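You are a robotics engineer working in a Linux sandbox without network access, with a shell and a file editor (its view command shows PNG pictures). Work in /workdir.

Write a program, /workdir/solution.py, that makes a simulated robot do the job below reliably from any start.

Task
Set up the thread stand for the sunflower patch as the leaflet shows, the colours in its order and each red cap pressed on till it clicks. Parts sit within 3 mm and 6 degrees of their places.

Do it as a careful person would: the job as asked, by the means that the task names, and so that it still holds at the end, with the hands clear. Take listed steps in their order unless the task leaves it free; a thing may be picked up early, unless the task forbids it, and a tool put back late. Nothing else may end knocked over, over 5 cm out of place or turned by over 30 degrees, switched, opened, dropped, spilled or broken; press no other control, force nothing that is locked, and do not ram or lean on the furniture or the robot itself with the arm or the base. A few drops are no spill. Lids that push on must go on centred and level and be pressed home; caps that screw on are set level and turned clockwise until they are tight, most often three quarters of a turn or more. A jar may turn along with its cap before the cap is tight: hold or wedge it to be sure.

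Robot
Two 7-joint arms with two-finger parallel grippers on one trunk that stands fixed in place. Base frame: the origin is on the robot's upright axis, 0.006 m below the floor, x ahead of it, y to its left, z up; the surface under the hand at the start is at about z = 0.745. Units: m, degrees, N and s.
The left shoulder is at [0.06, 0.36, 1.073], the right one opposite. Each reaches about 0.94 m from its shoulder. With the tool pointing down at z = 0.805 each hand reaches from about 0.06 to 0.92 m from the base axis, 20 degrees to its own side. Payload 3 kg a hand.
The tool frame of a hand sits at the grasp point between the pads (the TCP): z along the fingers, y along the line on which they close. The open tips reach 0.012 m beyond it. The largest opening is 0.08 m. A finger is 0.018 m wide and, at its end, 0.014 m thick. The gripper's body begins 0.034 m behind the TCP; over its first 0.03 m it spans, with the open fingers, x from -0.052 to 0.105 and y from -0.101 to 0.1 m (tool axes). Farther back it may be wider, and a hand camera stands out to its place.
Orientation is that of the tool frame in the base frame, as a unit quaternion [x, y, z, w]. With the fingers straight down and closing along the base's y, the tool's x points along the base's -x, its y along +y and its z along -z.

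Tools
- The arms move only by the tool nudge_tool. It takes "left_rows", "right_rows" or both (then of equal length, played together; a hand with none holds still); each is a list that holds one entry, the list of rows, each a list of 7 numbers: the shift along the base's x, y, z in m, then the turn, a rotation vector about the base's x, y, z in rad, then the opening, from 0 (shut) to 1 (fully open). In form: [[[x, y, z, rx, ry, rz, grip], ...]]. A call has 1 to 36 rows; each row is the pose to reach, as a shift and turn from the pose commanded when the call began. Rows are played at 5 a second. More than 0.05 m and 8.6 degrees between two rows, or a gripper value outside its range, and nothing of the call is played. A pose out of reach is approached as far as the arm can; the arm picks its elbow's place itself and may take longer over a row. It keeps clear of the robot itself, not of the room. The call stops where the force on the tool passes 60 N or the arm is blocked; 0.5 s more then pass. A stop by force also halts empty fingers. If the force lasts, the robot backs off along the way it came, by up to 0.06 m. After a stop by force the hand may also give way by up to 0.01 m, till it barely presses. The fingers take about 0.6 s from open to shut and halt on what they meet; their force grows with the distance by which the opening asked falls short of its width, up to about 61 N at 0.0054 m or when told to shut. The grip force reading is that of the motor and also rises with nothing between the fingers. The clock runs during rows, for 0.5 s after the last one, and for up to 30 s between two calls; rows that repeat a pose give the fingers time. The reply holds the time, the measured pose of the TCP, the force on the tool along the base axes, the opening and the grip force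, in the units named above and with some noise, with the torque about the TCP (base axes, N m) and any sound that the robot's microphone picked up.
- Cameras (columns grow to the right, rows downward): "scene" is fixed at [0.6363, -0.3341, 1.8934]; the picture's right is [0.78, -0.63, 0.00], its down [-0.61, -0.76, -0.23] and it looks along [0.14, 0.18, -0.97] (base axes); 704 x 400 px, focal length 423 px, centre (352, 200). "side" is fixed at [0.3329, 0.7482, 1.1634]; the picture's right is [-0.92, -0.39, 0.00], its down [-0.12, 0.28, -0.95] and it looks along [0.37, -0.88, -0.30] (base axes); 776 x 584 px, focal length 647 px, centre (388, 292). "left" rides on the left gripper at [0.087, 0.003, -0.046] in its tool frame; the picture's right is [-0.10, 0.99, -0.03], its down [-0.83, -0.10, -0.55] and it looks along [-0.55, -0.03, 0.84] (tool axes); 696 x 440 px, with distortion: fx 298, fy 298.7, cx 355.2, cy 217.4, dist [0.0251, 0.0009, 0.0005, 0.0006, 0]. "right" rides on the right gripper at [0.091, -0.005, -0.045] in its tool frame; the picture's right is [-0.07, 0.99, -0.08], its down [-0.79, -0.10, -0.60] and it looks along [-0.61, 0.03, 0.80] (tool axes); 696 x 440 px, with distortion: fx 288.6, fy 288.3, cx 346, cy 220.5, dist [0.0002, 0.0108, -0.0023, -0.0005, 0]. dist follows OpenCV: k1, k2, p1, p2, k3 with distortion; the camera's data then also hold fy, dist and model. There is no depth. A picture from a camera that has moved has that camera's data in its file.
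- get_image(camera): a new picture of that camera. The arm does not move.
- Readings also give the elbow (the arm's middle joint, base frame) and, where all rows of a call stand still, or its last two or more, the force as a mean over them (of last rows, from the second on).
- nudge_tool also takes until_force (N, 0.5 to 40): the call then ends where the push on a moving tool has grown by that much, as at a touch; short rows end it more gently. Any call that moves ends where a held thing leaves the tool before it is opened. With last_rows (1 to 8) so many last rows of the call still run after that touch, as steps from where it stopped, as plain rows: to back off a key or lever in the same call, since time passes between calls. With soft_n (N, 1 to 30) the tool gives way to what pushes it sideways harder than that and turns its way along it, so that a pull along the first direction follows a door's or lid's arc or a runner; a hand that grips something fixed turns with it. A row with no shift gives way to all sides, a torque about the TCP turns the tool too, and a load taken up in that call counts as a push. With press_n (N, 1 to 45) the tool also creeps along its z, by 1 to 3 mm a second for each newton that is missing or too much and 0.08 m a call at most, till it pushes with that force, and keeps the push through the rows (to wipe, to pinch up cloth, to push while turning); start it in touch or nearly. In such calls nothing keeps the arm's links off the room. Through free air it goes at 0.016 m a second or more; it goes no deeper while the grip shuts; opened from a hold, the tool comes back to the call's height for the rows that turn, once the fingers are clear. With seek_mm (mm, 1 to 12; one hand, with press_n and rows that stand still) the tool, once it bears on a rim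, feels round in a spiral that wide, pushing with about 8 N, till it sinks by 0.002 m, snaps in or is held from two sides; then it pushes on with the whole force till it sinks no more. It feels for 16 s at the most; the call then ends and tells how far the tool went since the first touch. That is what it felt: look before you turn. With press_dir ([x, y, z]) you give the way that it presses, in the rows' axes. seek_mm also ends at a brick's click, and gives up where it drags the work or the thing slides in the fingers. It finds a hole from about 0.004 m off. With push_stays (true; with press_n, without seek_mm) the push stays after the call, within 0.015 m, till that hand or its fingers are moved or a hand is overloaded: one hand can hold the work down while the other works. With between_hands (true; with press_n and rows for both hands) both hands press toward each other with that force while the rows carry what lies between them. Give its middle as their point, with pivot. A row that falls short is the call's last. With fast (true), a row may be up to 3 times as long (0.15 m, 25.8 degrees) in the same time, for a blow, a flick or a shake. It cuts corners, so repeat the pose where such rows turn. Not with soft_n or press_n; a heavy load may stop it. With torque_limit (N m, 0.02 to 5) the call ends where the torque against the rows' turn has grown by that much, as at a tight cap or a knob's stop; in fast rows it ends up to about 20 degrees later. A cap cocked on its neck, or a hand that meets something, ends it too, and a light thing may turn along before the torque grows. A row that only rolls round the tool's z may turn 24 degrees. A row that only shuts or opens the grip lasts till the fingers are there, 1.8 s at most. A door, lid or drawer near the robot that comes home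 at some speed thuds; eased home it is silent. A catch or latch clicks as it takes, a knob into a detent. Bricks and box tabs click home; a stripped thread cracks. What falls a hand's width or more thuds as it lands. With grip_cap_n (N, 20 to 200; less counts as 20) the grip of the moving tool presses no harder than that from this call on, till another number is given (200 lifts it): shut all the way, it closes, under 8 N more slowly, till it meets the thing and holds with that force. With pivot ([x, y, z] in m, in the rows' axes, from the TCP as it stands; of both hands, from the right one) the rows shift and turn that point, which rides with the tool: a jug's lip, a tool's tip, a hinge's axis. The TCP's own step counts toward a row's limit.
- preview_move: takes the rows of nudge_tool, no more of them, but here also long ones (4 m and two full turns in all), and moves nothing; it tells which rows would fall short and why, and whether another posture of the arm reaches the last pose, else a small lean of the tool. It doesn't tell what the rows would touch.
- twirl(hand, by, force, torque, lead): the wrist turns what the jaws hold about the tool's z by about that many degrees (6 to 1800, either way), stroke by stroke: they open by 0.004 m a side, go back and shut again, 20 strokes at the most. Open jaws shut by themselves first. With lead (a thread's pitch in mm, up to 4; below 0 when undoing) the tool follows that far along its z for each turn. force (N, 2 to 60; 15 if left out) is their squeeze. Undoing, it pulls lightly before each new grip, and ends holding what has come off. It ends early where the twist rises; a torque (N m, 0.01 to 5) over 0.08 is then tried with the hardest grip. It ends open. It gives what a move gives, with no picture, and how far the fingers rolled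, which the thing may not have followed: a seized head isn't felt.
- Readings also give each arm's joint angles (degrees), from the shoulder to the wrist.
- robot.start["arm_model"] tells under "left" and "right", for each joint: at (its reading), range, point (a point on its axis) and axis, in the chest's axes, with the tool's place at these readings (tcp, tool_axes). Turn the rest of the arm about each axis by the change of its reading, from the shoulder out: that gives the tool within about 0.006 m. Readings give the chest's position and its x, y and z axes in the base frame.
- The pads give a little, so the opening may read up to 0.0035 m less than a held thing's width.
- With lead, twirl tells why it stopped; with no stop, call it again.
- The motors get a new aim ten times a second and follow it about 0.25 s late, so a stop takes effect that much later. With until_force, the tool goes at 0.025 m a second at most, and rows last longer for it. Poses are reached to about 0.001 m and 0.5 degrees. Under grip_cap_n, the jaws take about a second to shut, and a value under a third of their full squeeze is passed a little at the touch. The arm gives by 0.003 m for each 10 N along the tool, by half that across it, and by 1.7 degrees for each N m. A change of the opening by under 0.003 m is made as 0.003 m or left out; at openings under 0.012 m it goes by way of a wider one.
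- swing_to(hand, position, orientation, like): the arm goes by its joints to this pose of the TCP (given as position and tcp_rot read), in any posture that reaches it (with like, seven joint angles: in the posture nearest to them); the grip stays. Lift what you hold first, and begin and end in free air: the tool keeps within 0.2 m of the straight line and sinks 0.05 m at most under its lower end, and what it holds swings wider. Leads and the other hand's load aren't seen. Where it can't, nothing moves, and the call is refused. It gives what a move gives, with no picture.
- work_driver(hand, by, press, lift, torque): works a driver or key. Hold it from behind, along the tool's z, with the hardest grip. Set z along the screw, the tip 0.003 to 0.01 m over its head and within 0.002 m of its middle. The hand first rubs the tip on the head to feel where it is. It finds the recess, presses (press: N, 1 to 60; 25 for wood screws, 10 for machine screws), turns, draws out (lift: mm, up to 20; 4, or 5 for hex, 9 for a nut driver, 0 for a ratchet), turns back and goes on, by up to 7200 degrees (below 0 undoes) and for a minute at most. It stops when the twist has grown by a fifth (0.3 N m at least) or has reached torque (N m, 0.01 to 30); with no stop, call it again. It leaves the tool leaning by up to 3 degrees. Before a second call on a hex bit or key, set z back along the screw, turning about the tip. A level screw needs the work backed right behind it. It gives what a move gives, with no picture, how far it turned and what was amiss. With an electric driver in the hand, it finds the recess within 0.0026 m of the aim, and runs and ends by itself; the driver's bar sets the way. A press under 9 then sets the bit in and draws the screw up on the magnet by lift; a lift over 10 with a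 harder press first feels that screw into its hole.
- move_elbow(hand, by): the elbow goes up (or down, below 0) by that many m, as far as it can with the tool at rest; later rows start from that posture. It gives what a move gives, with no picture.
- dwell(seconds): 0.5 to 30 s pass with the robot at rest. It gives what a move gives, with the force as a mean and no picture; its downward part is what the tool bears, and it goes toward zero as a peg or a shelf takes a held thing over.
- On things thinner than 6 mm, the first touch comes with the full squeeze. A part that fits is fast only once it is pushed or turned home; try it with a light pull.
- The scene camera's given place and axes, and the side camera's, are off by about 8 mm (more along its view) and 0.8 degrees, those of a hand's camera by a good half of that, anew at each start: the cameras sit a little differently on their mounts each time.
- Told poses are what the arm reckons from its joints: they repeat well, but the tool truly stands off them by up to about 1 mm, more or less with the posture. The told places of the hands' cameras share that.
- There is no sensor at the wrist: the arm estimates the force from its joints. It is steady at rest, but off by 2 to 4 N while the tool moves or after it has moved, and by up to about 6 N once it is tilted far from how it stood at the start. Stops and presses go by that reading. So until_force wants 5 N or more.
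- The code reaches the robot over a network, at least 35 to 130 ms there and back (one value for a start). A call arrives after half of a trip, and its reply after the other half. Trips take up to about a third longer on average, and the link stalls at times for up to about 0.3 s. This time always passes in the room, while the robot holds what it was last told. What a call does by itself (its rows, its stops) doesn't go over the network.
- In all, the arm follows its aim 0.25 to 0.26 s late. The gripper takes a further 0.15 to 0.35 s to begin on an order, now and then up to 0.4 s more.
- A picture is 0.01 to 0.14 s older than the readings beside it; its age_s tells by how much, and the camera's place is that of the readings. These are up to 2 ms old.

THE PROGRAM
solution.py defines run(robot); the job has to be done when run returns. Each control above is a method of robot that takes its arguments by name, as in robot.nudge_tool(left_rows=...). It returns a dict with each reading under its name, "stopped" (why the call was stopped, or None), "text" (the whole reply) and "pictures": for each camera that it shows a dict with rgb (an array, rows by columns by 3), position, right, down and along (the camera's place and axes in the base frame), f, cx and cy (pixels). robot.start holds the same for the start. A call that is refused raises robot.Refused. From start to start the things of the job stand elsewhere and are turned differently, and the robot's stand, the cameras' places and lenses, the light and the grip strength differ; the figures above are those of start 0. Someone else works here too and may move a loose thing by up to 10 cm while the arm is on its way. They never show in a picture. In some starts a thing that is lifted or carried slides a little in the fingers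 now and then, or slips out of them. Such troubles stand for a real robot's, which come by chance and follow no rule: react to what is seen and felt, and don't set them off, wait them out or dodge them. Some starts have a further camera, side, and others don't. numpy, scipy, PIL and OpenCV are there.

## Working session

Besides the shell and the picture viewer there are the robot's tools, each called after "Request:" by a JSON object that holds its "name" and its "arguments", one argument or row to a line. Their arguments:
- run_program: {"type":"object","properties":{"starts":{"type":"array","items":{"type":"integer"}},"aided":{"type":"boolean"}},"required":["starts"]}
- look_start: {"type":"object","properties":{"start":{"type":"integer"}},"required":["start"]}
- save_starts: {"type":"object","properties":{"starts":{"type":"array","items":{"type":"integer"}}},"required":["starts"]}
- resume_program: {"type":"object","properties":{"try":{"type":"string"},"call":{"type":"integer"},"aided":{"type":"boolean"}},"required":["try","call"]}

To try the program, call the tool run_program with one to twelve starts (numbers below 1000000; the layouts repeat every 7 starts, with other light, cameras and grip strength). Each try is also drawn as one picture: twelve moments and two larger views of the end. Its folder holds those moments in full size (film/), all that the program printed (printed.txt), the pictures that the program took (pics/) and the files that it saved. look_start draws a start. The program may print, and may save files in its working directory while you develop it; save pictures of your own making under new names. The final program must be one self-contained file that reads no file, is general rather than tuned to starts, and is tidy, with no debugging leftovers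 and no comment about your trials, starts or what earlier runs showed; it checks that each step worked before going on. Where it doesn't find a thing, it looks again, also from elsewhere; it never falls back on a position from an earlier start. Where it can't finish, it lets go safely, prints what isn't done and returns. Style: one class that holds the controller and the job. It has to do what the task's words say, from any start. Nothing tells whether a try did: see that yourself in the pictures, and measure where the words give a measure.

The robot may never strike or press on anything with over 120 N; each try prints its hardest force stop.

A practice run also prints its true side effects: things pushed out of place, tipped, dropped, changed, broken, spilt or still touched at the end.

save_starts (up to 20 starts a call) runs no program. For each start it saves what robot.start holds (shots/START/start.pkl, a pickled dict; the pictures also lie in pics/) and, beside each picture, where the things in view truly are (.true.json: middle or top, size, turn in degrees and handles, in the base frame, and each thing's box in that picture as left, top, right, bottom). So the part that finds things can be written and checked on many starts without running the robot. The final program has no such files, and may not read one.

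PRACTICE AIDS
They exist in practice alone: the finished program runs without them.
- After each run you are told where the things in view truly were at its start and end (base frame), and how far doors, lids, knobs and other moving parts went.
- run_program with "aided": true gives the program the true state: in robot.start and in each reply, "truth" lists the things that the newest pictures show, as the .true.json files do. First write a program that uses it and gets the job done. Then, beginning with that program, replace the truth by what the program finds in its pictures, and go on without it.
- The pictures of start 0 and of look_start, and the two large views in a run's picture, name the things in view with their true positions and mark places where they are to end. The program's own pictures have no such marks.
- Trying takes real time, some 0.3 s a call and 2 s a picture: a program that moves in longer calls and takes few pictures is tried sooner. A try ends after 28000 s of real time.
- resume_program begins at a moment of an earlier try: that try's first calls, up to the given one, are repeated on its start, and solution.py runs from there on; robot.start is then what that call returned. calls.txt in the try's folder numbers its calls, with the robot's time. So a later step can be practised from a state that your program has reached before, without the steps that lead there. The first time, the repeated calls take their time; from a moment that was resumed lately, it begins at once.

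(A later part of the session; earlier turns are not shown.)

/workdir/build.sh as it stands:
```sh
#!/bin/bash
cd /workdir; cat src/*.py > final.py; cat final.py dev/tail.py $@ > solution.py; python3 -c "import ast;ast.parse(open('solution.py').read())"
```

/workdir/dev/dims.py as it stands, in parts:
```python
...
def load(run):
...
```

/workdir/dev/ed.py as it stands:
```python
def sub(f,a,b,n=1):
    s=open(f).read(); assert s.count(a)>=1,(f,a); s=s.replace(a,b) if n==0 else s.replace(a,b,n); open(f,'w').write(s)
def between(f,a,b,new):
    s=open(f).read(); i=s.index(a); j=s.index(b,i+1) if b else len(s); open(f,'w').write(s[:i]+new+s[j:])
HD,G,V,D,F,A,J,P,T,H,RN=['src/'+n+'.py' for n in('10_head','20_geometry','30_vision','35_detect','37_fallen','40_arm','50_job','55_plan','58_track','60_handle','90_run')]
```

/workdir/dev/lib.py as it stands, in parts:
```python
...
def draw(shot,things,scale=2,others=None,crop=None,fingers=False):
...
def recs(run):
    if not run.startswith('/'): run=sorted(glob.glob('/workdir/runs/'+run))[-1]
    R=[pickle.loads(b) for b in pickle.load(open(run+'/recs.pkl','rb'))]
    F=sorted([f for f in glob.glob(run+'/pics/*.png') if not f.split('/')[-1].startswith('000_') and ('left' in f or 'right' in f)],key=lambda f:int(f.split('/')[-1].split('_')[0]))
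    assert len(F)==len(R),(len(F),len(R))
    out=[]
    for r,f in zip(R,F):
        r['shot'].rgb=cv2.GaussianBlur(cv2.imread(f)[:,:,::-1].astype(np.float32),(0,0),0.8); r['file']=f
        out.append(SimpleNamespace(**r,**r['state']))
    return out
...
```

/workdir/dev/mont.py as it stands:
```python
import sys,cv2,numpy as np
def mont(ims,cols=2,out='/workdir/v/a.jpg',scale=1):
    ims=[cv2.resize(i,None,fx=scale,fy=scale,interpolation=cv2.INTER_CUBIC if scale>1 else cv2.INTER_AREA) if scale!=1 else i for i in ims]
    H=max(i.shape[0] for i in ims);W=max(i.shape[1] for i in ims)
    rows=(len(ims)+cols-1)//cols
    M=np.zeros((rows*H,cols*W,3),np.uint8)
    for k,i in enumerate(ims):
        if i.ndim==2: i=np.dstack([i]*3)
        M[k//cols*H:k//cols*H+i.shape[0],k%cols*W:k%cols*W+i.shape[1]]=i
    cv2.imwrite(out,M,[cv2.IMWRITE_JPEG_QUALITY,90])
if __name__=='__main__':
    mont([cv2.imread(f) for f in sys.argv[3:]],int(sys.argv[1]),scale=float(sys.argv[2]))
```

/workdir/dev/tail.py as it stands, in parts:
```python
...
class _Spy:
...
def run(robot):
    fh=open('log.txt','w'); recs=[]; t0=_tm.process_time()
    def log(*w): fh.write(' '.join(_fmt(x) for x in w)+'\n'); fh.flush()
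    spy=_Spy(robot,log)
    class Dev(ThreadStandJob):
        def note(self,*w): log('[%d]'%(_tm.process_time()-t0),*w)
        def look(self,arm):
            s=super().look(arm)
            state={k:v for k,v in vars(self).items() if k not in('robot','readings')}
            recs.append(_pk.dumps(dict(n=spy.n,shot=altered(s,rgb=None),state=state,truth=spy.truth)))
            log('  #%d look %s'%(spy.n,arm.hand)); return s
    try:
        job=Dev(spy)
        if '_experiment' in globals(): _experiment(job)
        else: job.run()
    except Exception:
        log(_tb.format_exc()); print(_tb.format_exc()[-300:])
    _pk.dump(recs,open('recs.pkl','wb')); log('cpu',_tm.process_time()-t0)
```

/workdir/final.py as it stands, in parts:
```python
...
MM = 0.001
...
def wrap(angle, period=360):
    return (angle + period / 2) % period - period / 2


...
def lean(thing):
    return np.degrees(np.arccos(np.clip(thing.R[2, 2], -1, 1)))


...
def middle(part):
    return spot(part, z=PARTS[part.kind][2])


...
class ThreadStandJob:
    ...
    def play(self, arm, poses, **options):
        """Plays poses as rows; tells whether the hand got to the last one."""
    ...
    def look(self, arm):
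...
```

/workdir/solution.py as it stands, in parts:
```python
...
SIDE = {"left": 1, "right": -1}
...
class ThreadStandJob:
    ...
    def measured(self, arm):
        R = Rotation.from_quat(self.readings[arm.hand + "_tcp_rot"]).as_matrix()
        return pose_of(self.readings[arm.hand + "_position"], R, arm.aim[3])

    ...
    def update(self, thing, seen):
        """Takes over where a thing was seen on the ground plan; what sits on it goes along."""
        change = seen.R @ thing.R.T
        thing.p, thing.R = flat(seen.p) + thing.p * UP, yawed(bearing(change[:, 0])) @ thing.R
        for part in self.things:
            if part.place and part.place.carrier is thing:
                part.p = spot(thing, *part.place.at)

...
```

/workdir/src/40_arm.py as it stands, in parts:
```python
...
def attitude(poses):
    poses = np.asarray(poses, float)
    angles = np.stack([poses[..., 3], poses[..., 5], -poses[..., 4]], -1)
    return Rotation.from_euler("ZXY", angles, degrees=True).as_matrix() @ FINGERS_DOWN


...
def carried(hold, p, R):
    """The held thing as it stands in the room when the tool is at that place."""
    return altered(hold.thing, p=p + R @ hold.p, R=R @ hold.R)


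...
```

```bash
cd /workdir && cat > dev/mastdbg.py <<'E'
import sys; sys.path.insert(0,'dev')
from lib import *
run=sys.argv[1]; lo,hi=int(sys.argv[2]),int(sys.argv[3]); kind=sys.argv[4] if len(sys.argv)>4 else 'mast'
for r in recs(run):
    if not lo<=r.n<=hi: continue
    H=[a for a in r.arms if a.held]
    if not H: continue
    a=H[0]; t=carried(a.held,a.aim[:3],attitude(a.aim))
    TT=[x for x in r.truth or [] if x['name'].endswith(kind)]
    S=[x for x in r.truth or [] if 'base' in x['name']]
    if not TT: print(r.n,r.shot.hand,'none'); continue
    x=min(TT,key=lambda x:np.linalg.norm(middle(t)-x['centre']))
    print(r.n,r.shot.hand,'true-believed',((x['centre']-middle(t))/MM).round(1),'tilt',x['tilt'],'bel %.1f'%lean(t),'hold',(a.held.p/MM).round(1),'aim',a.aim[3:].round(1),S and ((S[0]['centre']-r.stand.p)[:2]/MM).round(1))
E
python3 dev/mastdbg.py 009_start11 200 250; python3 dev/mastdbg.py 009_start17 220 310; grep -n -A14 '#207 ' runs/009_start11/log.txt | cut -c1-230
```

```text
216 right true-believed [-2.3  0.6 -0.4] tilt 0 bel 0.0 hold [-94.8   0.   78.3] aim [12.5 50.2 -0.4] [-0.5  0. ]
218 left true-believed [-2.3  0.6 -0.4] tilt 0 bel 0.0 hold [-94.8   0.   78.3] aim [12.5 50.2 -0.4] [-1.1 -0.8]
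219 right true-believed [-2.3  0.6 -0.4] tilt 0 bel 0.0 hold [-94.8   0.   78.3] aim [12.5 50.2 -0.4] [-1.1 -0.8]
225 right true-believed [ 0.2  1.4 -0.7] tilt 1 bel 0.2 hold [-96.6   0.4  75.9] aim [12.7 50.8 -0. ] [-1.1 -0.8]
227 left true-believed [ 0.2  0.4 -0.7] tilt 1 bel 0.2 hold [-96.6   0.4  75.9] aim [12.7 50.8 -0. ] [-1.2 -0.9]
228 right true-believed [ 0.2  0.4 -0.7] tilt 1 bel 0.2 hold [-96.6   0.4  75.9] aim [12.7 50.8 -0. ] [-1.2 -0.9]
234 right true-believed [ 0.1 -0.2  0.2] tilt 1 bel 0.1 hold [-96.7   0.9  76.3] aim [12.2 50.7  0.1] [-1.2 -0.9]
236 left true-believed [-0.9  0.8  0.2] tilt 1 bel 0.1 hold [-96.7   0.9  76.3] aim [12.2 50.7  0.1] [-1.2 -0.8]
237 right true-believed [-0.9  0.8  0.2] tilt 1 bel 0.1 hold [-96.7   0.9  76.3] aim [12.2 50.7  0.1] [-1.2 -0.8]
243 right true-believed [-0.7  1.4 -0.6] tilt 0 bel 0.2 hold [-96.7   1.2  76.5] aim [12.5 50.3  0.3] [-1.2 -0.8]
245 left true-believed [ 0.3  0.4 -0.6] tilt 0 bel 0.2 hold [-96.7   1.2  76.5] aim [12.5 50.3  0.3] [-1.  -0.8]
246 right true-believed [ 0.3  0.4 -0.6] tilt 0 bel 0.2 hold [-96.7   1.2  76.5] aim [12.5 50.3  0.3] [-1.  -0.8]
220 left true-believed [-0.6  1.8 -0. ] tilt 0 bel 0.0 hold [-60.1   0.  112.2] aim [ 7.1 28.1  0. ] [-0.3  1.6]
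221 right true-believed [-0.6  1.8 -0. ] tilt 0 bel 0.0 hold [-60.1   0.  112.2] aim [ 7.1 28.1  0. ] [-0.3  1.6]
234 right true-believed [  3.5   0.8 -27. ] tilt 3 bel 0.0 hold [-59.6   0.  112.7] aim [-2.7 28.   0.1] [-0.3  1.6]
236 left true-believed [  3.5   0.8 -27. ] tilt 3 bel 0.0 hold [-59.6   0.  112.7] aim [-2.7 28.   0.1] [0.4 2.2]
237 right true-believed [  3.5   0.8 -27. ] tilt 3 bel 0.0 hold [-59.6   0.  112.7] aim [-2.7 28.   0.1] [0.4 2.2]
243 right true-believed [  4.1   1.4 -27.2] tilt 3 bel 0.1 hold [-57.1   0.1 113.8] aim [-2.4 26.9  0.1] [0.4 2.2]
245 left true-believed [  3.1   1.4 -27.2] tilt 3 bel 0.1 hold [-57.1   0.1 113.8] aim [-2.4 26.9  0.1] [0.3 2.5]
246 right true-believed [  4.1   1.4 -27.2] tilt 3 bel 0.1 hold [-57.1   0.1 113.8] aim [-2.4 26.9  0.1] [0.3 2.5]
249 right true-believed [ -1.1   1.6 -33.2] tilt 1 bel 0.4 hold [-51.2   0.1 110.5] aim [-2.3 28.5  0.1] [0.3 2.5]
251 left true-believed [ -1.1   1.6 -33.2] tilt 1 bel 0.4 hold [-51.2   0.1 110.5] aim [-2.3 28.5  0.1] [0.1 2.3]
252 right true-believed [ -1.1   1.6 -33.2] tilt 1 bel 0.4 hold [-51.2   0.1 110.5] aim [-2.3 28.5  0.1] [0.1 2.3]
258 right true-believed [ -5.9   1.1 -30.7] tilt 5 bel 0.6 hold [-52.2   0.4 109.6] aim [-2.3 29.4  0.1] [0.1 2.3]
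260 left true-believed [ -5.9   0.1 -30.7] tilt 5 bel 0.6 hold [-52.2   0.4 109.6] aim [-2.3 29.4  0.1] [-0.1  1.9]
261 right true-believed [ -5.9   0.1 -30.7] tilt 5 bel 0.6 hold [-52.2   0.4 109.6] aim [-2.3 29.4  0.1] [-0.1  1.9]
267 right true-believed [ -4.4   1.2 -30.5] tilt 4 bel 1.4 hold [-55.5   0.7 109.2] aim [-2.4 31.1  0.3] [-0.1  1.9]
269 left true-believed [ -4.4   1.2 -30.5] tilt 4 bel 1.4 hold [-55.5   0.7 109.2] aim [-2.4 31.1  0.3] [0.  2.1]
270 right true-believed [ -4.4   1.2 -30.5] tilt 4 bel 1.4 hold [-55.5   0.7 109.2] aim [-2.4 31.1  0.3] [0.  2.1]
276 right true-believed [ -1.2   2.2 -28.3] tilt 3 bel 0.7 hold [-56.4   1.3 110.8] aim [-2.3 30.1  0.7] [0.  2.1]
278 left true-believed [ -1.2   2.2 -28.3] tilt 3 bel 0.7 hold [-56.4   1.3 110.8] aim [-2.3 30.1  0.7] [0.3 2.2]
279 right true-believed [ -1.2   2.2 -28.3] tilt 3 bel 0.7 hold [-56.4   1.3 110.8] aim [-2.3 30.1  0.7] [0.3 2.2]
285 right true-believed [ -0.7   1.7 -28. ] tilt 2 bel 1.0 hold [-58.1   0.6 110.2] aim [-1.9 31.6  0.3] [0.3 2.2]
287 left true-believed [ -0.7   1.7 -28. ] tilt 2 bel 1.0 hold [-58.1   0.6 110.2] aim [-1.9 31.6  0.3] [-0.1  2.2]
288 right true-believed [ -0.7   1.7 -28. ] tilt 2 bel 1.0 hold [-58.1   0.6 110.2] aim [-1.9 31.6  0.3] [-0.1  2.2]
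294 right true-believed [ -2.8   0.7 -27.5] tilt 3 bel 0.6 hold [-59.    0.3 109.5] aim [-2.3 31.8  0. ] [-0.1  2.2]
296 left true-believed [ -1.8   1.7 -27.5] tilt 4 bel 0.6 hold [-59.    0.3 109.5] aim [-2.3 31.8  0. ] [0.  1.9]
297 right true-believed [ -1.8   1.7 -27.5] tilt 4 bel 0.6 hold [-59.    0.3 109.5] aim [-2.3 31.8  0. ] [0.  1.9]
303 right true-believed [  1.2   1.3 -26.9] tilt 2 bel 0.3 hold [-61.5   0.3 108.3] aim [-2.4 32.4  0.2] [0.  1.9]
305 left true-believed [  1.2   1.3 -27.9] tilt 1 bel 0.3 hold [-61.5   0.3 108.3] aim [-2.4 32.4  0.2] [-0.   1.9]
306 right true-believed [  1.2   1.3 -27.9] tilt 1 bel 0.3 hold [-61.5   0.3 108.3] aim [-2.4 32.4  0.2] [-0.   1.9]
309 right true-believed [  1.4   1.9 -12.2] tilt 2 bel 0.1 hold [-68.8   0.3 122. ] aim [-12.5  31.5   0.1] [-0.   1.9]
329:  #207 nudge r t=434.9 n=7 d=[0. 0. 0.] {'press_n': 20, 'press_dir': [0, 0, -1]} -> [0.7565, -0.1231, 0.8647] F[-2.9, -0.5, 19.7] w0.0/17.0 q[12, 40, 5, 100, -39, 14, -131]  ['heard: snap']
330-  #208 nudge r t=436.9 n=7 d=[0. 0. 0.] {'press_n': 5, 'press_dir': [0, 0, -1]} -> [0.7562, -0.1231, 0.865] F[1.9, 2.4, 3.8] w0.0/17.3 q[12, 39, 5, 100, -38, 15, -131]  
331-[35] pressed True [0.6911 0.755  1.2877]
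332-  #209 nudge r t=438.5 n=5 d=[ 0.  0. 50.]  -> [0.7554, -0.1229, 0.9131] F[0.0, 0.1, 1.1] w0.0/16.9 q[9, 34, 9, 101, -36, 19, -135]  
333-[35] plan mast -92.0000 right 0.8189 [  0.9257  -0.3303   0.8798 -30.      50.      -0.    ] 
334-  #210 nudge r t=441.5 n=10 d=[ 170.3 -207.4   26.7]  -> [0.9259, -0.3311, 0.9399] F[-1.0, 1.2, 2.4] w0.0211/0.0 q[14, 55, -17, 67, -43, 22, -104]  
335-  #211 look right
336-[35] measure block [ 1.4265 -1.9691  0.1159] 0.8250 0.5882
337-  #212 nudge r t=445.0 n=14 d=[  1.5  -1.7 -60. ] {'until_force': 9} -> [0.9275, -0.3331, 0.8787] F[-0.4, -0.5, 2.2] w0.0211/0.1 q[14, 62, -19, 63, -44, 19, -101]  
338-  #213 nudge r t=446.4 n=2 d=[0. 0. 0.] {'grip_cap_n': 40} -> [0.9275, -0.333, 0.879] F[-0.2, -0.2, 2.2] w0.0115/23.8 q[14, 62, -19, 63, -44, 19, -101]  
339-[35] gripped mast 11.5000 11.2200 [ 0.2327 -0.6389 -0.8434]
340-  #214 nudge r t=448.4 n=7 d=[ 0.   0.  39.3]  -> [0.9272, -0.3326, 0.9183] F[1.1, 0.6, 0.0] w0.0115/24.3 q[13, 58, -17, 66, -44, 21, -103]  
341-  #215 nudge r t=454.6 n=27 d=[-125.7  388.    13.3]  -> [0.8017, 0.0552, 0.9319] F[0.5, 0.6, -0.2] w0.0115/24.4 q[32, 51, -8, 75, -55, 8, -110]  
342-  #216 look right
343-[36] measure stand [0.6137 0.8292 0.0134] 1.0000 0.1935
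```

```bash
cd /workdir && grep -A22 '#227 ' runs/009_start17/log.txt | cut -c1-200; grep -h -B1 'gripped' runs/009_*/log.txt | grep -o 'w0\.[0-9]*/[0-9.]*' | tr '\n' ' '; grep -A8 '#165 ' runs/009_start11/log.txt | cut -c1-330
```

```text
  #227 nudge l t=479.0 n=15 d=[-336.6  299.    37. ]  -> [0.4498, 0.4795, 1.0353] F[0.0, -1.0, -1.2] w0.0459/0.1 q[-15, -25, 0, 152, -9, 46, -129]  
  #228 nudge r t=482.2 n=13 d=[  67.9 -410.2    2.6]  -> [0.8831, -0.4161, 0.9313] F[0.4, -0.8, -0.7] w0.0218/0.1 q[-10, 48, 9, 75, -25, 31, -146]  
  #229 look right
[39] measure block [0.096  0.1011 0.1524] 1.0000 0.6912
  #230 nudge r t=485.6 n=14 d=[  0.    0.  -60.1] {'until_force': 9} -> [0.8833, -0.4166, 0.8709] F[0.0, -0.2, 0.6] w0.0218/0.1 q[-9, 54, 7, 74, -27, 26, -144]  
  #231 nudge r t=487.2 n=2 d=[0. 0. 0.] {'grip_cap_n': 40} -> [0.8828, -0.4166, 0.8707] F[0.9, 0.2, 0.0] w0.0116/38.0 q[-9, 54, 7, 74, -27, 26, -144]  
[39] gripped mast 11.6000 11.5753 [-0.2298 -0.3242 -0.239 ]
  #232 nudge r t=489.7 n=7 d=[ 0.  0. 40.]  -> [0.8824, -0.4161, 0.9106] F[1.0, -1.3, -1.3] w0.0068/42.3 q[-10, 50, 8, 75, -26, 29, -145]  
  #233 nudge r t=492.9 n=13 d=[-13.5 234.1  13.8]  -> [0.8691, -0.1815, 0.9245] F[-0.5, -2.8, -2.1] w0.0068/43.0 q[4, 50, 12, 74, -29, 31, -145]  
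  #234 look right
[39] measure stand [-0.6561 -0.5546 -0.0704] 0.7588 0.1868
[39] own mast [ 1.7592 -0.4219  0.7007] 0.5507
  #235 nudge l t=497.3 n=18 d=[ 390.4 -473.2  -37.2]  -> [0.84, 0.006, 0.9977] F[3.2, -1.2, 0.3] w0.0459/0.1 q[9, 58, 16, 51, 31, 54, -78]  
  #236 look left
  #237 look right
[40] hold mast [1.3671 0.1126 0.1898] [0.0933 1.1437 0.0456] 0.3897 0.3897 0.6289
  #238 nudge r t=499.5 n=4 d=[ -0.6  -0.3 -18.2]  -> [0.869, -0.1821, 0.9154] F[-3.0, -1.7, 10.6] w0.0068/42.8 q[3, 51, 12, 73, -29, 32, -146]  
  #239 nudge r t=500.7 n=13 d=[ -0.2  -0.3 -35.9] {'until_force': 9} -> [0.8689, -0.1823, 0.9151] F[-3.0, -0.4, 0.3] w0.0068/42.8 q[3, 51, 12, 73, -29, 32, -146] stopped in row 2 (right hand): the for
[40] down 34.6135 of 21.9532 early 0.0000 [0.1326 0.0666]
  #240 nudge r t=501.5 n=1 d=[0.  0.  7.3]  -> [0.8691, -0.1828, 0.9214] F[1.8, -0.8, -1.7] w0.0068/42.8 q[3, 50, 13, 72, -28, 34, -146]  
  #241 nudge l t=505.7 n=18 d=[-390.3  473.4   37.2]  -> [0.4499, 0.4792, 1.0347] F[0.2, -0.6, -0.4] w0.0459/0.1 q[-14, -25, 0, 152, -9, 46, -128]  
  #242 nudge r t=506.9 n=3 d=[-0.3  0.4  3.1]  -> [0.8683, -0.1827, 0.9249] F[-1.3, -1.2, 1.0] w0.0068/42.5 q[3, 50, 13, 73, -28, 33, -147]  
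  #243 look right
w0.0415/24.2 w0.041/23.7 w0.0415/23.3 w0.041/24.1 w0.0348/24.4 w0.0348/24.2 w0.0343/24.1 w0.0348/23.8 w0.0262/23.5 w0.0262/24.2 w0.0264/24.1 w0.0264/24.0 w0.0115/23.8 w0.0115/23.8 w0.0115/24.0 w0.0168/23.8 w0.0428/36.1 w0.0428/37.0 w0.0418/35.8 w0.0428/36.3 w0.034/36.6 w0.0357/36.4 w0.0357/37.7 w0.035/36.8 w0.0269/36.8 w0.0269/35.7 w0.0269/35.9 w0.0269/36.0 w0.0119/36.8 w0.0116/38.0 w0.0119/37.3 w0.017/38.3 w0.0396/36.3 w0.0403/36.5 w0.0403/36.3 w0.0403/36.3 w0.0329/36.8 w0.0336/36.8 w0.0338/36.6 w0.0334/37.0 w0.0253/36.5 w0.0253/36.0 w0.0253/36.3 w0.0253/36.6 w0.0113/40.7 w0.011/41.2 w0.0161/35.9 w0.042/37.6 w0.0414/37.3 w0.0423/36.9 w0.0423/37.5 w0.0342/38.1 w0.0356/38.4 w0.0378/36.6 w0.0347/37.1 w0.0266/38.3 w0.0266/37.6 w0.0266/37.7 w0.0266/37.7 w0.0118/39.6 w0.0118/39.8 w0.0174/41.9   #165 nudge r t=356.4 n=3 d=[  1.2   0.3 -13.7]  -> [0.7501, -0.0083, 0.8879] F[-0.9, 1.6, 0.0] w0.0322/0.0 q[25, 43, 2, 90, -32, 24, -129]  
  #166 nudge r t=358.0 n=2 d=[0. 0. 0.]  -> [0.7504, -0.0072, 0.888] F[-2.0, 0.7, -0.4] w0.0/17.7 q[25, 43, 2, 89, -32, 24, -129]  
  #167 nudge r t=360.4 n=11 d=[ -0.1   0.2 -32.8] {'until_force': 6} -> [0.7504, -0.0066, 0.8664] F[-0.1, 0.1, 1.7] w0.0/17.6 q[25, 45, 1, 89, -33, 22, -127] stopped in row 9 (right hand): the force on the tool changed by as much as was asked; the commanded pose now lies on the row's line, as far along as the tool got ["stopped 
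  #168 nudge r t=362.4 n=7 d=[0. 0. 0.] {'press_n': 20, 'press_dir': [0, 0, -1]} -> [0.7508, -0.0067, 0.8655] F[-2.6, -2.2, 19.0] w0.0/18.0 q[25, 45, 1, 89, -33, 21, -127]  
  #169 nudge r t=363.3 n=7 d=[0. 0. 0.] {'press_n': 32, 'press_dir': [0, 0, -1]} -> [0.7514, -0.0073, 0.8653] F[-0.1, 1.2, 0.9] w0.0101/1.2 q[25, 45, 1, 89, -33, 21, -127] stopped in row 2 (right hand): the force on the tool passed its limit at 60 N (the readings are from after the stop); the commanded pose is now the measured o
  #170 nudge r t=365.3 n=7 d=[0. 0. 0.] {'press_n': 5, 'press_dir': [0, 0, -1]} -> [0.7513, -0.0073, 0.865] F[-1.4, 0.2, 5.6] w0.0/0.0 q[25, 45, 1, 89, -34, 21, -127]  
[33] pressed True [ 1.2756 -0.0968  1.2877]
  #171 nudge r t=366.9 n=5 d=[ 0.  0. 50.]  -> [0.7512, -0.0068, 0.9121] F[0.5, 0.0, -0.2] w0.0/0.0 q[24, 41, 3, 90, -32, 25, -129]  
  #172 nudge r t=370.7 n=13 d=[  51.1 -399.3  -87. ]  -> [0.8021, -0.4062, 0.8257] F[-1.5, -0.3, -1.4] w0.036/0.0 q[0, 45, -5, 97, -29, 13, -129]  
```

```bash
cd /workdir && cat dev/mont.py; cat > dev/showheld.py <<'E'
import sys; sys.path.insert(0,'dev')
from lib import *
ims=[]
for a in sys.argv[1:]:
    run,ns=a.split(':'); ns=list(map(int,ns.split(',')))
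    for r in recs(run):
        if r.n in ns:
            H=[carried(a.held,a.aim[:3],attitude(a.aim)) for a in r.arms if a.held]
            ims.append(draw(r.shot,H+[r.stand],1))
mont(ims,2)
E
python3 dev/showheld.py 009_start11:227,228 009_start17:236,237
```

```text
import sys,cv2,numpy as np
def mont(ims,cols=2,out='/workdir/v/a.jpg',scale=1):
    ims=[cv2.resize(i,None,fx=scale,fy=scale,interpolation=cv2.INTER_CUBIC if scale>1 else cv2.INTER_AREA) if scale!=1 else i for i in ims]
    H=max(i.shape[0] for i in ims);W=max(i.shape[1] for i in ims)
    rows=(len(ims)+cols-1)//cols
    M=np.zeros((rows*H,cols*W,3),np.uint8)
    for k,i in enumerate(ims):
        if i.ndim==2: i=np.dstack([i]*3)
        M[k//cols*H:k//cols*H+i.shape[0],k%cols*W:k%cols*W+i.shape[1]]=i
    cv2.imwrite(out,M,[cv2.IMWRITE_JPEG_QUALITY,90])
if __name__=='__main__':
    mont([cv2.imread(f) for f in sys.argv[3:]],int(sys.argv[1]),scale=float(sys.argv[2]))
```

View /workdir/v/a.jpg

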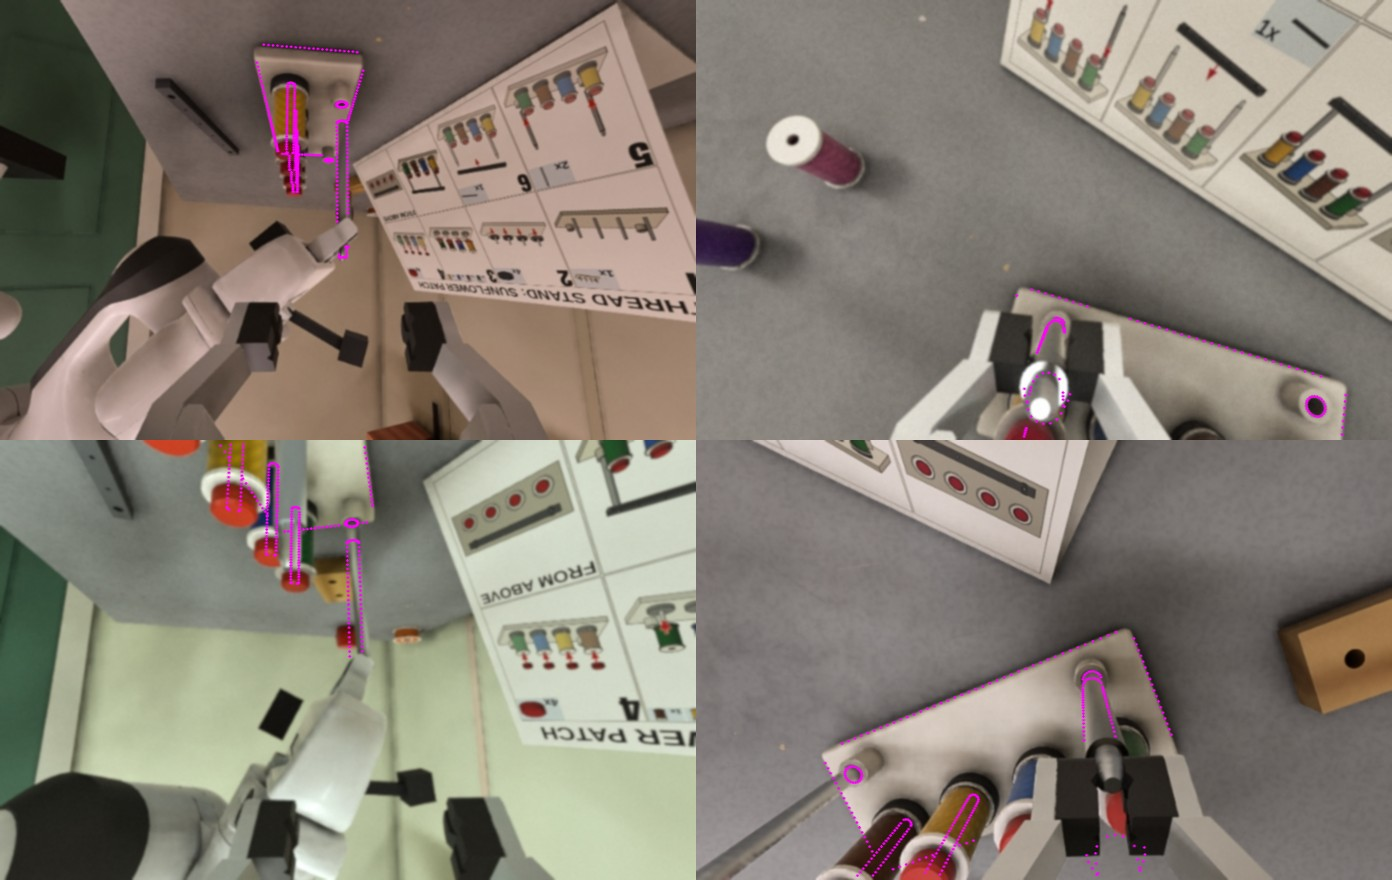

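```bash
cd /workdir && grep -l 'passed its limit' runs/*/log.txt; sed -n '219,224p' runs/009_start11/calls.txt | cut -c1-150; cat > /tmp/x1.py <<'E'
def _experiment(job):
    arm=job.arms[1]; arm.opening=0; arm.aim[3]=wrap(arm.aim[3])
    job.play(arm,[arm.aim]*2,grip_cap_n=200)
    job.play(arm,[arm.aim]*5,press_n=10,seek_mm=4,press_dir=[0,0,-1])
    print(job.readings['text'])
    job.look(job.arms[0]); job.look(arm)
E
./build.sh /tmp/x1.py
```

```text
runs/008_start2/log.txt
runs/009_start11/log.txt
runs/009_start17/log.txt
219 458.5 s get_image
220 460.8 s nudge_tool
221 463.1 s nudge_tool
222 464.0 s nudge_tool
223 467.7 s nudge_tool
224 468.9 s nudge_tool
```

Request:
{"name": "resume_program", "arguments": {
  "try": "009_start11",
  "call": 221,
  "aided": true
}}

```text
start 11: the program ran to its end; ended at 463 s after 0 calls; force stops 1, the hardest at 60 N; side effects: stand mast is still touched; picture: runs/010_start11/film.png
truly, at the start (base frame, m): thread stand base middle [0.77, -0.036, 0.797], turned -87.0 degrees; reel seat middle [0.686, -0.215, 0.754], turned -117.0 degrees; yellow embroidery reel middle [0.867, 0.213, 0.778], turned -89.0 degrees; reel seat middle [0.579, -0.349, 0.754], turned -86.0 degrees; blue embroidery reel middle [0.677, 0.099, 0.778], turned -111.0 degrees; reel seat middle [0.614, -0.284, 0.754], turned -82.0 degrees; brown embroidery reel middle [0.787, 0.227, 0.778], turned -147.0 degrees; reel seat middle [0.643, -0.431, 0.754], turned -117.0 degrees; green embroidery reel middle [0.676, 0.202, 0.778], turned -115.0 degrees; guide mast middle [0.925, -0.332, 0.832], turned -145.0 degrees; guide mast middle [0.897, -0.383, 0.832], turned 105.0 degrees; thread guide bar middle [0.62, -0.091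, 0.754], turned -79.0 degrees; reel cap middle [0.812, -0.262, 0.754], turned -136.0 degrees; reel cap middle [0.74, -0.256, 0.754], turned -67.0 degrees; reel cap middle [0.802, -0.407, 0.754], turned -120.0 degrees; reel cap middle [0.801, -0.469, 0.754], turned -90.0 degrees
truly, at the end (base frame, m): thread stand base middle [0.77, -0.036, 0.797], turned -87.0 degrees; reel seat middle [0.745, 0.05, 0.771], turned -104.0 degrees; yellow embroidery reel middle [0.745, 0.05, 0.806], turned -138.0 degrees; reel seat middle [0.75, -0.066, 0.771], turned -34.0 degrees; blue embroidery reel middle [0.748, -0.007, 0.806], turned -74.0 degrees; reel seat middle [0.747, -0.007, 0.771], turned -44.0 degrees; brown embroidery reel middle [0.751, -0.066, 0.806], turned -139.0 degrees; reel seat middle [0.753, -0.124, 0.771], turned -58.0 degrees; green embroidery reel middle [0.753, -0.125, 0.806], turned -159.0 degrees; guide mast middle [0.802, 0.056, 0.863], turned -102.0 degrees; guide mast middle [0.897, -0.382, 0.832], turned 105.0 degrees; thread guide bar middle [0.62, -0.091, 0.754], turned -79.0 degrees; reel cap middle [0.747, -0.008, 0.843], turned -140.0 degrees; reel cap middle [0.745, 0.05, 0.843], turned -71.0 degrees; reel cap middle [0.75, -0.066, 0.843], turned -92.0 degrees; reel cap middle [0.752, -0.124, 0.843], turned -55.0 degrees
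olution.py", line 1077, in __init__
    self.arms = [make_arm(robot.start, hand) for hand in SIDE]
                 ~~~~~~~~^^^^^^^^^^^^^^^^^^^
  File "solution.py", line 842, in make_arm
    camera = make_shot(start["pictures"][hand])
                       ~~~~~~~~~~~~~~~~~^^^^^^
KeyError: 'left'
```

```bash
cd /workdir && python3 - <<'E'
import sys; sys.path.insert(0,'dev')
from ed import *
sub('dev/tail.py',"""        job=Dev(spy)
""","""        if '_STATE' in globals():
            spy.n=_N+2; spy.start=dict(robot.start); spy.start['pictures']={h:robot.get_image(camera=h)['pictures'][h] for h in SIDE}
        job=Dev(spy)
        if '_STATE' in globals():
            vars(job).update(_pk.loads(_STATE)['state'])
            for a in job.arms: a.aim=job.measured(a); a.free_moves=0
""")
sub('dev/lib.py',"    assert len(F)==len(R),(len(F),len(R))","    if len(F)!=len(R): print('pics',len(F),'recs',len(R)); F=F[len(F)-len(R):]")
E
cat > dev/resume.py <<'E'
# resume.py RUN N [extra.py]: builds solution.py with the job's state as of the last picture up to call N
import sys,pickle,subprocess,glob
from types import SimpleNamespace
N=int(sys.argv[2]); B=[b for b in pickle.load(open(f'/workdir/runs/{sys.argv[1]}/recs.pkl','rb')) if pickle.loads(b)['n']<=N]
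print('state of call',pickle.loads(B[-1])['n'])
open('/tmp/state.py','w').write(f'\n_N={N}\n_STATE={B[-1]!r}\n')
subprocess.run(['/workdir/build.sh','/tmp/state.py']+sys.argv[3:])
E
python3 dev/resume.py 009_start11 221 /tmp/x1.py; grep -B2 -A1 'passed its limit' runs/008_start2/log.txt | cut -c1-250
```

```text
state of call 219
  #175 nudge r t=377.2 n=12 d=[  0.1  -0.5 -33.9] {'until_force': 6} -> [0.7495, -0.0998, 0.8566] F[0.4, -0.3, 1.7] w0.0/20.7 q[30, 41, -11, 101, -18, 13, -138] stopped in row 11 (right hand): the force on the tool changed by as much as was asked; th
  #176 nudge r t=379.2 n=7 d=[0. 0. 0.] {'press_n': 20, 'press_dir': [0, 0, -1]} -> [0.7499, -0.0996, 0.8561] F[-2.4, -3.9, 20.4] w0.0/20.7 q[30, 41, -11, 101, -18, 12, -137]  
  #177 nudge r t=380.2 n=7 d=[0. 0. 0.] {'press_n': 32, 'press_dir': [0, 0, -1]} -> [0.7505, -0.0988, 0.8556] F[-0.1, 2.0, 2.3] w0.01/0.2 q[30, 41, -11, 101, -19, 11, -137] stopped in row 3 (right hand): the force on the tool passed its limit at 60 N
  #178 nudge r t=382.3 n=7 d=[0. 0. 0.] {'press_n': 5, 'press_dir': [0, 0, -1]} -> [0.7509, -0.1, 0.8553] F[-1.1, 0.9, 4.5] w0.0/0.1 q[30, 41, -11, 101, -19, 11, -137]  ['stops so far: 1, the hardest at 60 N']
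```

Request:
{"name": "resume_program", "arguments": {
  "try": "009_start11",
  "call": 221,
  "aided": true
}}

```text
start 11: the program ran to its end; ended at 470 s after 6 calls; force stops 0; side effects: stand mast is still touched; picture: runs/011_start11/film.png
truly, at the start (base frame, m): thread stand base middle [0.77, -0.036, 0.797], turned -87.0 degrees; reel seat middle [0.686, -0.215, 0.754], turned -117.0 degrees; yellow embroidery reel middle [0.867, 0.213, 0.778], turned -89.0 degrees; reel seat middle [0.579, -0.349, 0.754], turned -86.0 degrees; blue embroidery reel middle [0.677, 0.099, 0.778], turned -111.0 degrees; reel seat middle [0.614, -0.284, 0.754], turned -82.0 degrees; brown embroidery reel middle [0.787, 0.227, 0.778], turned -147.0 degrees; reel seat middle [0.643, -0.431, 0.754], turned -117.0 degrees; green embroidery reel middle [0.676, 0.202, 0.778], turned -115.0 degrees; guide mast middle [0.925, -0.332, 0.832], turned -145.0 degrees; guide mast middle [0.897, -0.383, 0.832], turned 105.0 degrees; thread guide bar middle [0.62, -0.091, 0.754], turned -79.0 degrees; reel cap middle [0.812, -0.262, 0.754], turned -136.0 degrees; reel cap middle [0.74, -0.256, 0.754], turned -67.0 degrees; reel cap middle [0.802, -0.407, 0.754], turned -120.0 degrees; reel cap middle [0.801, -0.469, 0.754], turned -90.0 degrees
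truly, at the end (base frame, m): thread stand base middle [0.77, -0.036, 0.797], turned -87.0 degrees; reel seat middle [0.745, 0.05, 0.771], turned -104.0 degrees; yellow embroidery reel middle [0.745, 0.05, 0.806], turned -138.0 degrees; reel seat middle [0.75, -0.066, 0.771], turned -34.0 degrees; blue embroidery reel middle [0.748, -0.007, 0.806], turned -74.0 degrees; reel seat middle [0.747, -0.007, 0.771], turned -44.0 degrees; brown embroidery reel middle [0.751, -0.066, 0.806], turned -139.0 degrees; green embroidery reel middle [0.753, -0.125, 0.806], turned -159.0 degrees; guide mast middle [0.8, 0.054, 0.841], turned -103.0 degrees; guide mast middle [0.897, -0.382, 0.832], turned 105.0 degrees; thread guide bar middle [0.62, -0.091, 0.754], turned -79.0 degrees; reel cap middle [0.747, -0.008, 0.843], turned -140.0 degrees; reel cap middle [0.745, 0.05, 0.843], turned -71.0 degrees; reel cap middle [0.75, -0.066, 0.843], turned -92.0 degrees; reel cap middle [0.752, -0.124, 0.843], turned -55.0 degrees; purple embroidery reel middle [0.772, 0.335, 0.778], turned -157.0 degrees
time_s: 469.8
left_position: [0.766, 0.2515, 0.9877]
left_tcp_rot: [0.593, 0.708, -0.245, 0.294]
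left_contact_force: [-1.7, -1.1, 0.8]
left_mean force: [-1.57, -1.1, 0.84]
left_wrist_torque: [0.21, -0.03, 0.23]
left_gripper_width: 0.0446
left_grasp_force: 0.0
left_joint angles: [-30.1, 37.3, 37.8, 94.0, 29.7, 50.0, -98.3]
left_elbow: [0.2959, 0.438, 1.2849]
right_position: [0.8023, 0.0548, 0.8888]
right_tcp_rot: [0.897, 0.098, 0.428, -0.047]
right_contact_force: [1.0, 0.0, 2.5]
right_mean force: [-0.28, -0.02, 6.86]
right_wrist_torque: [-0.11, 0.34, 0.41]
right_gripper_width: 0.0115
right_grasp_force: 23.6
right_joint angles: [36.5, 57.6, -15.8, 72.6, -55.7, 3.9, -104.4]
right_elbow: [0.3221, -0.1938, 1.175]
right joints allow a turn about the tool's z of: [310.0, -110.0]
the right tool went since the first touch: [-0.0018, -0.0018, -0.0214]
chest position: [0.0002, -0.0001, 1.0732]
chest axes: [[1.0, 0.0, 0.0], [0.0, 1.0, 0.0], [0.0, 0.0, 1.0]]
stops so far: 1, the hardest at 60 N
stopped in row 5 (right hand): it sank and bears again, or is held from two sides; the commanded pose is now the measured one
```

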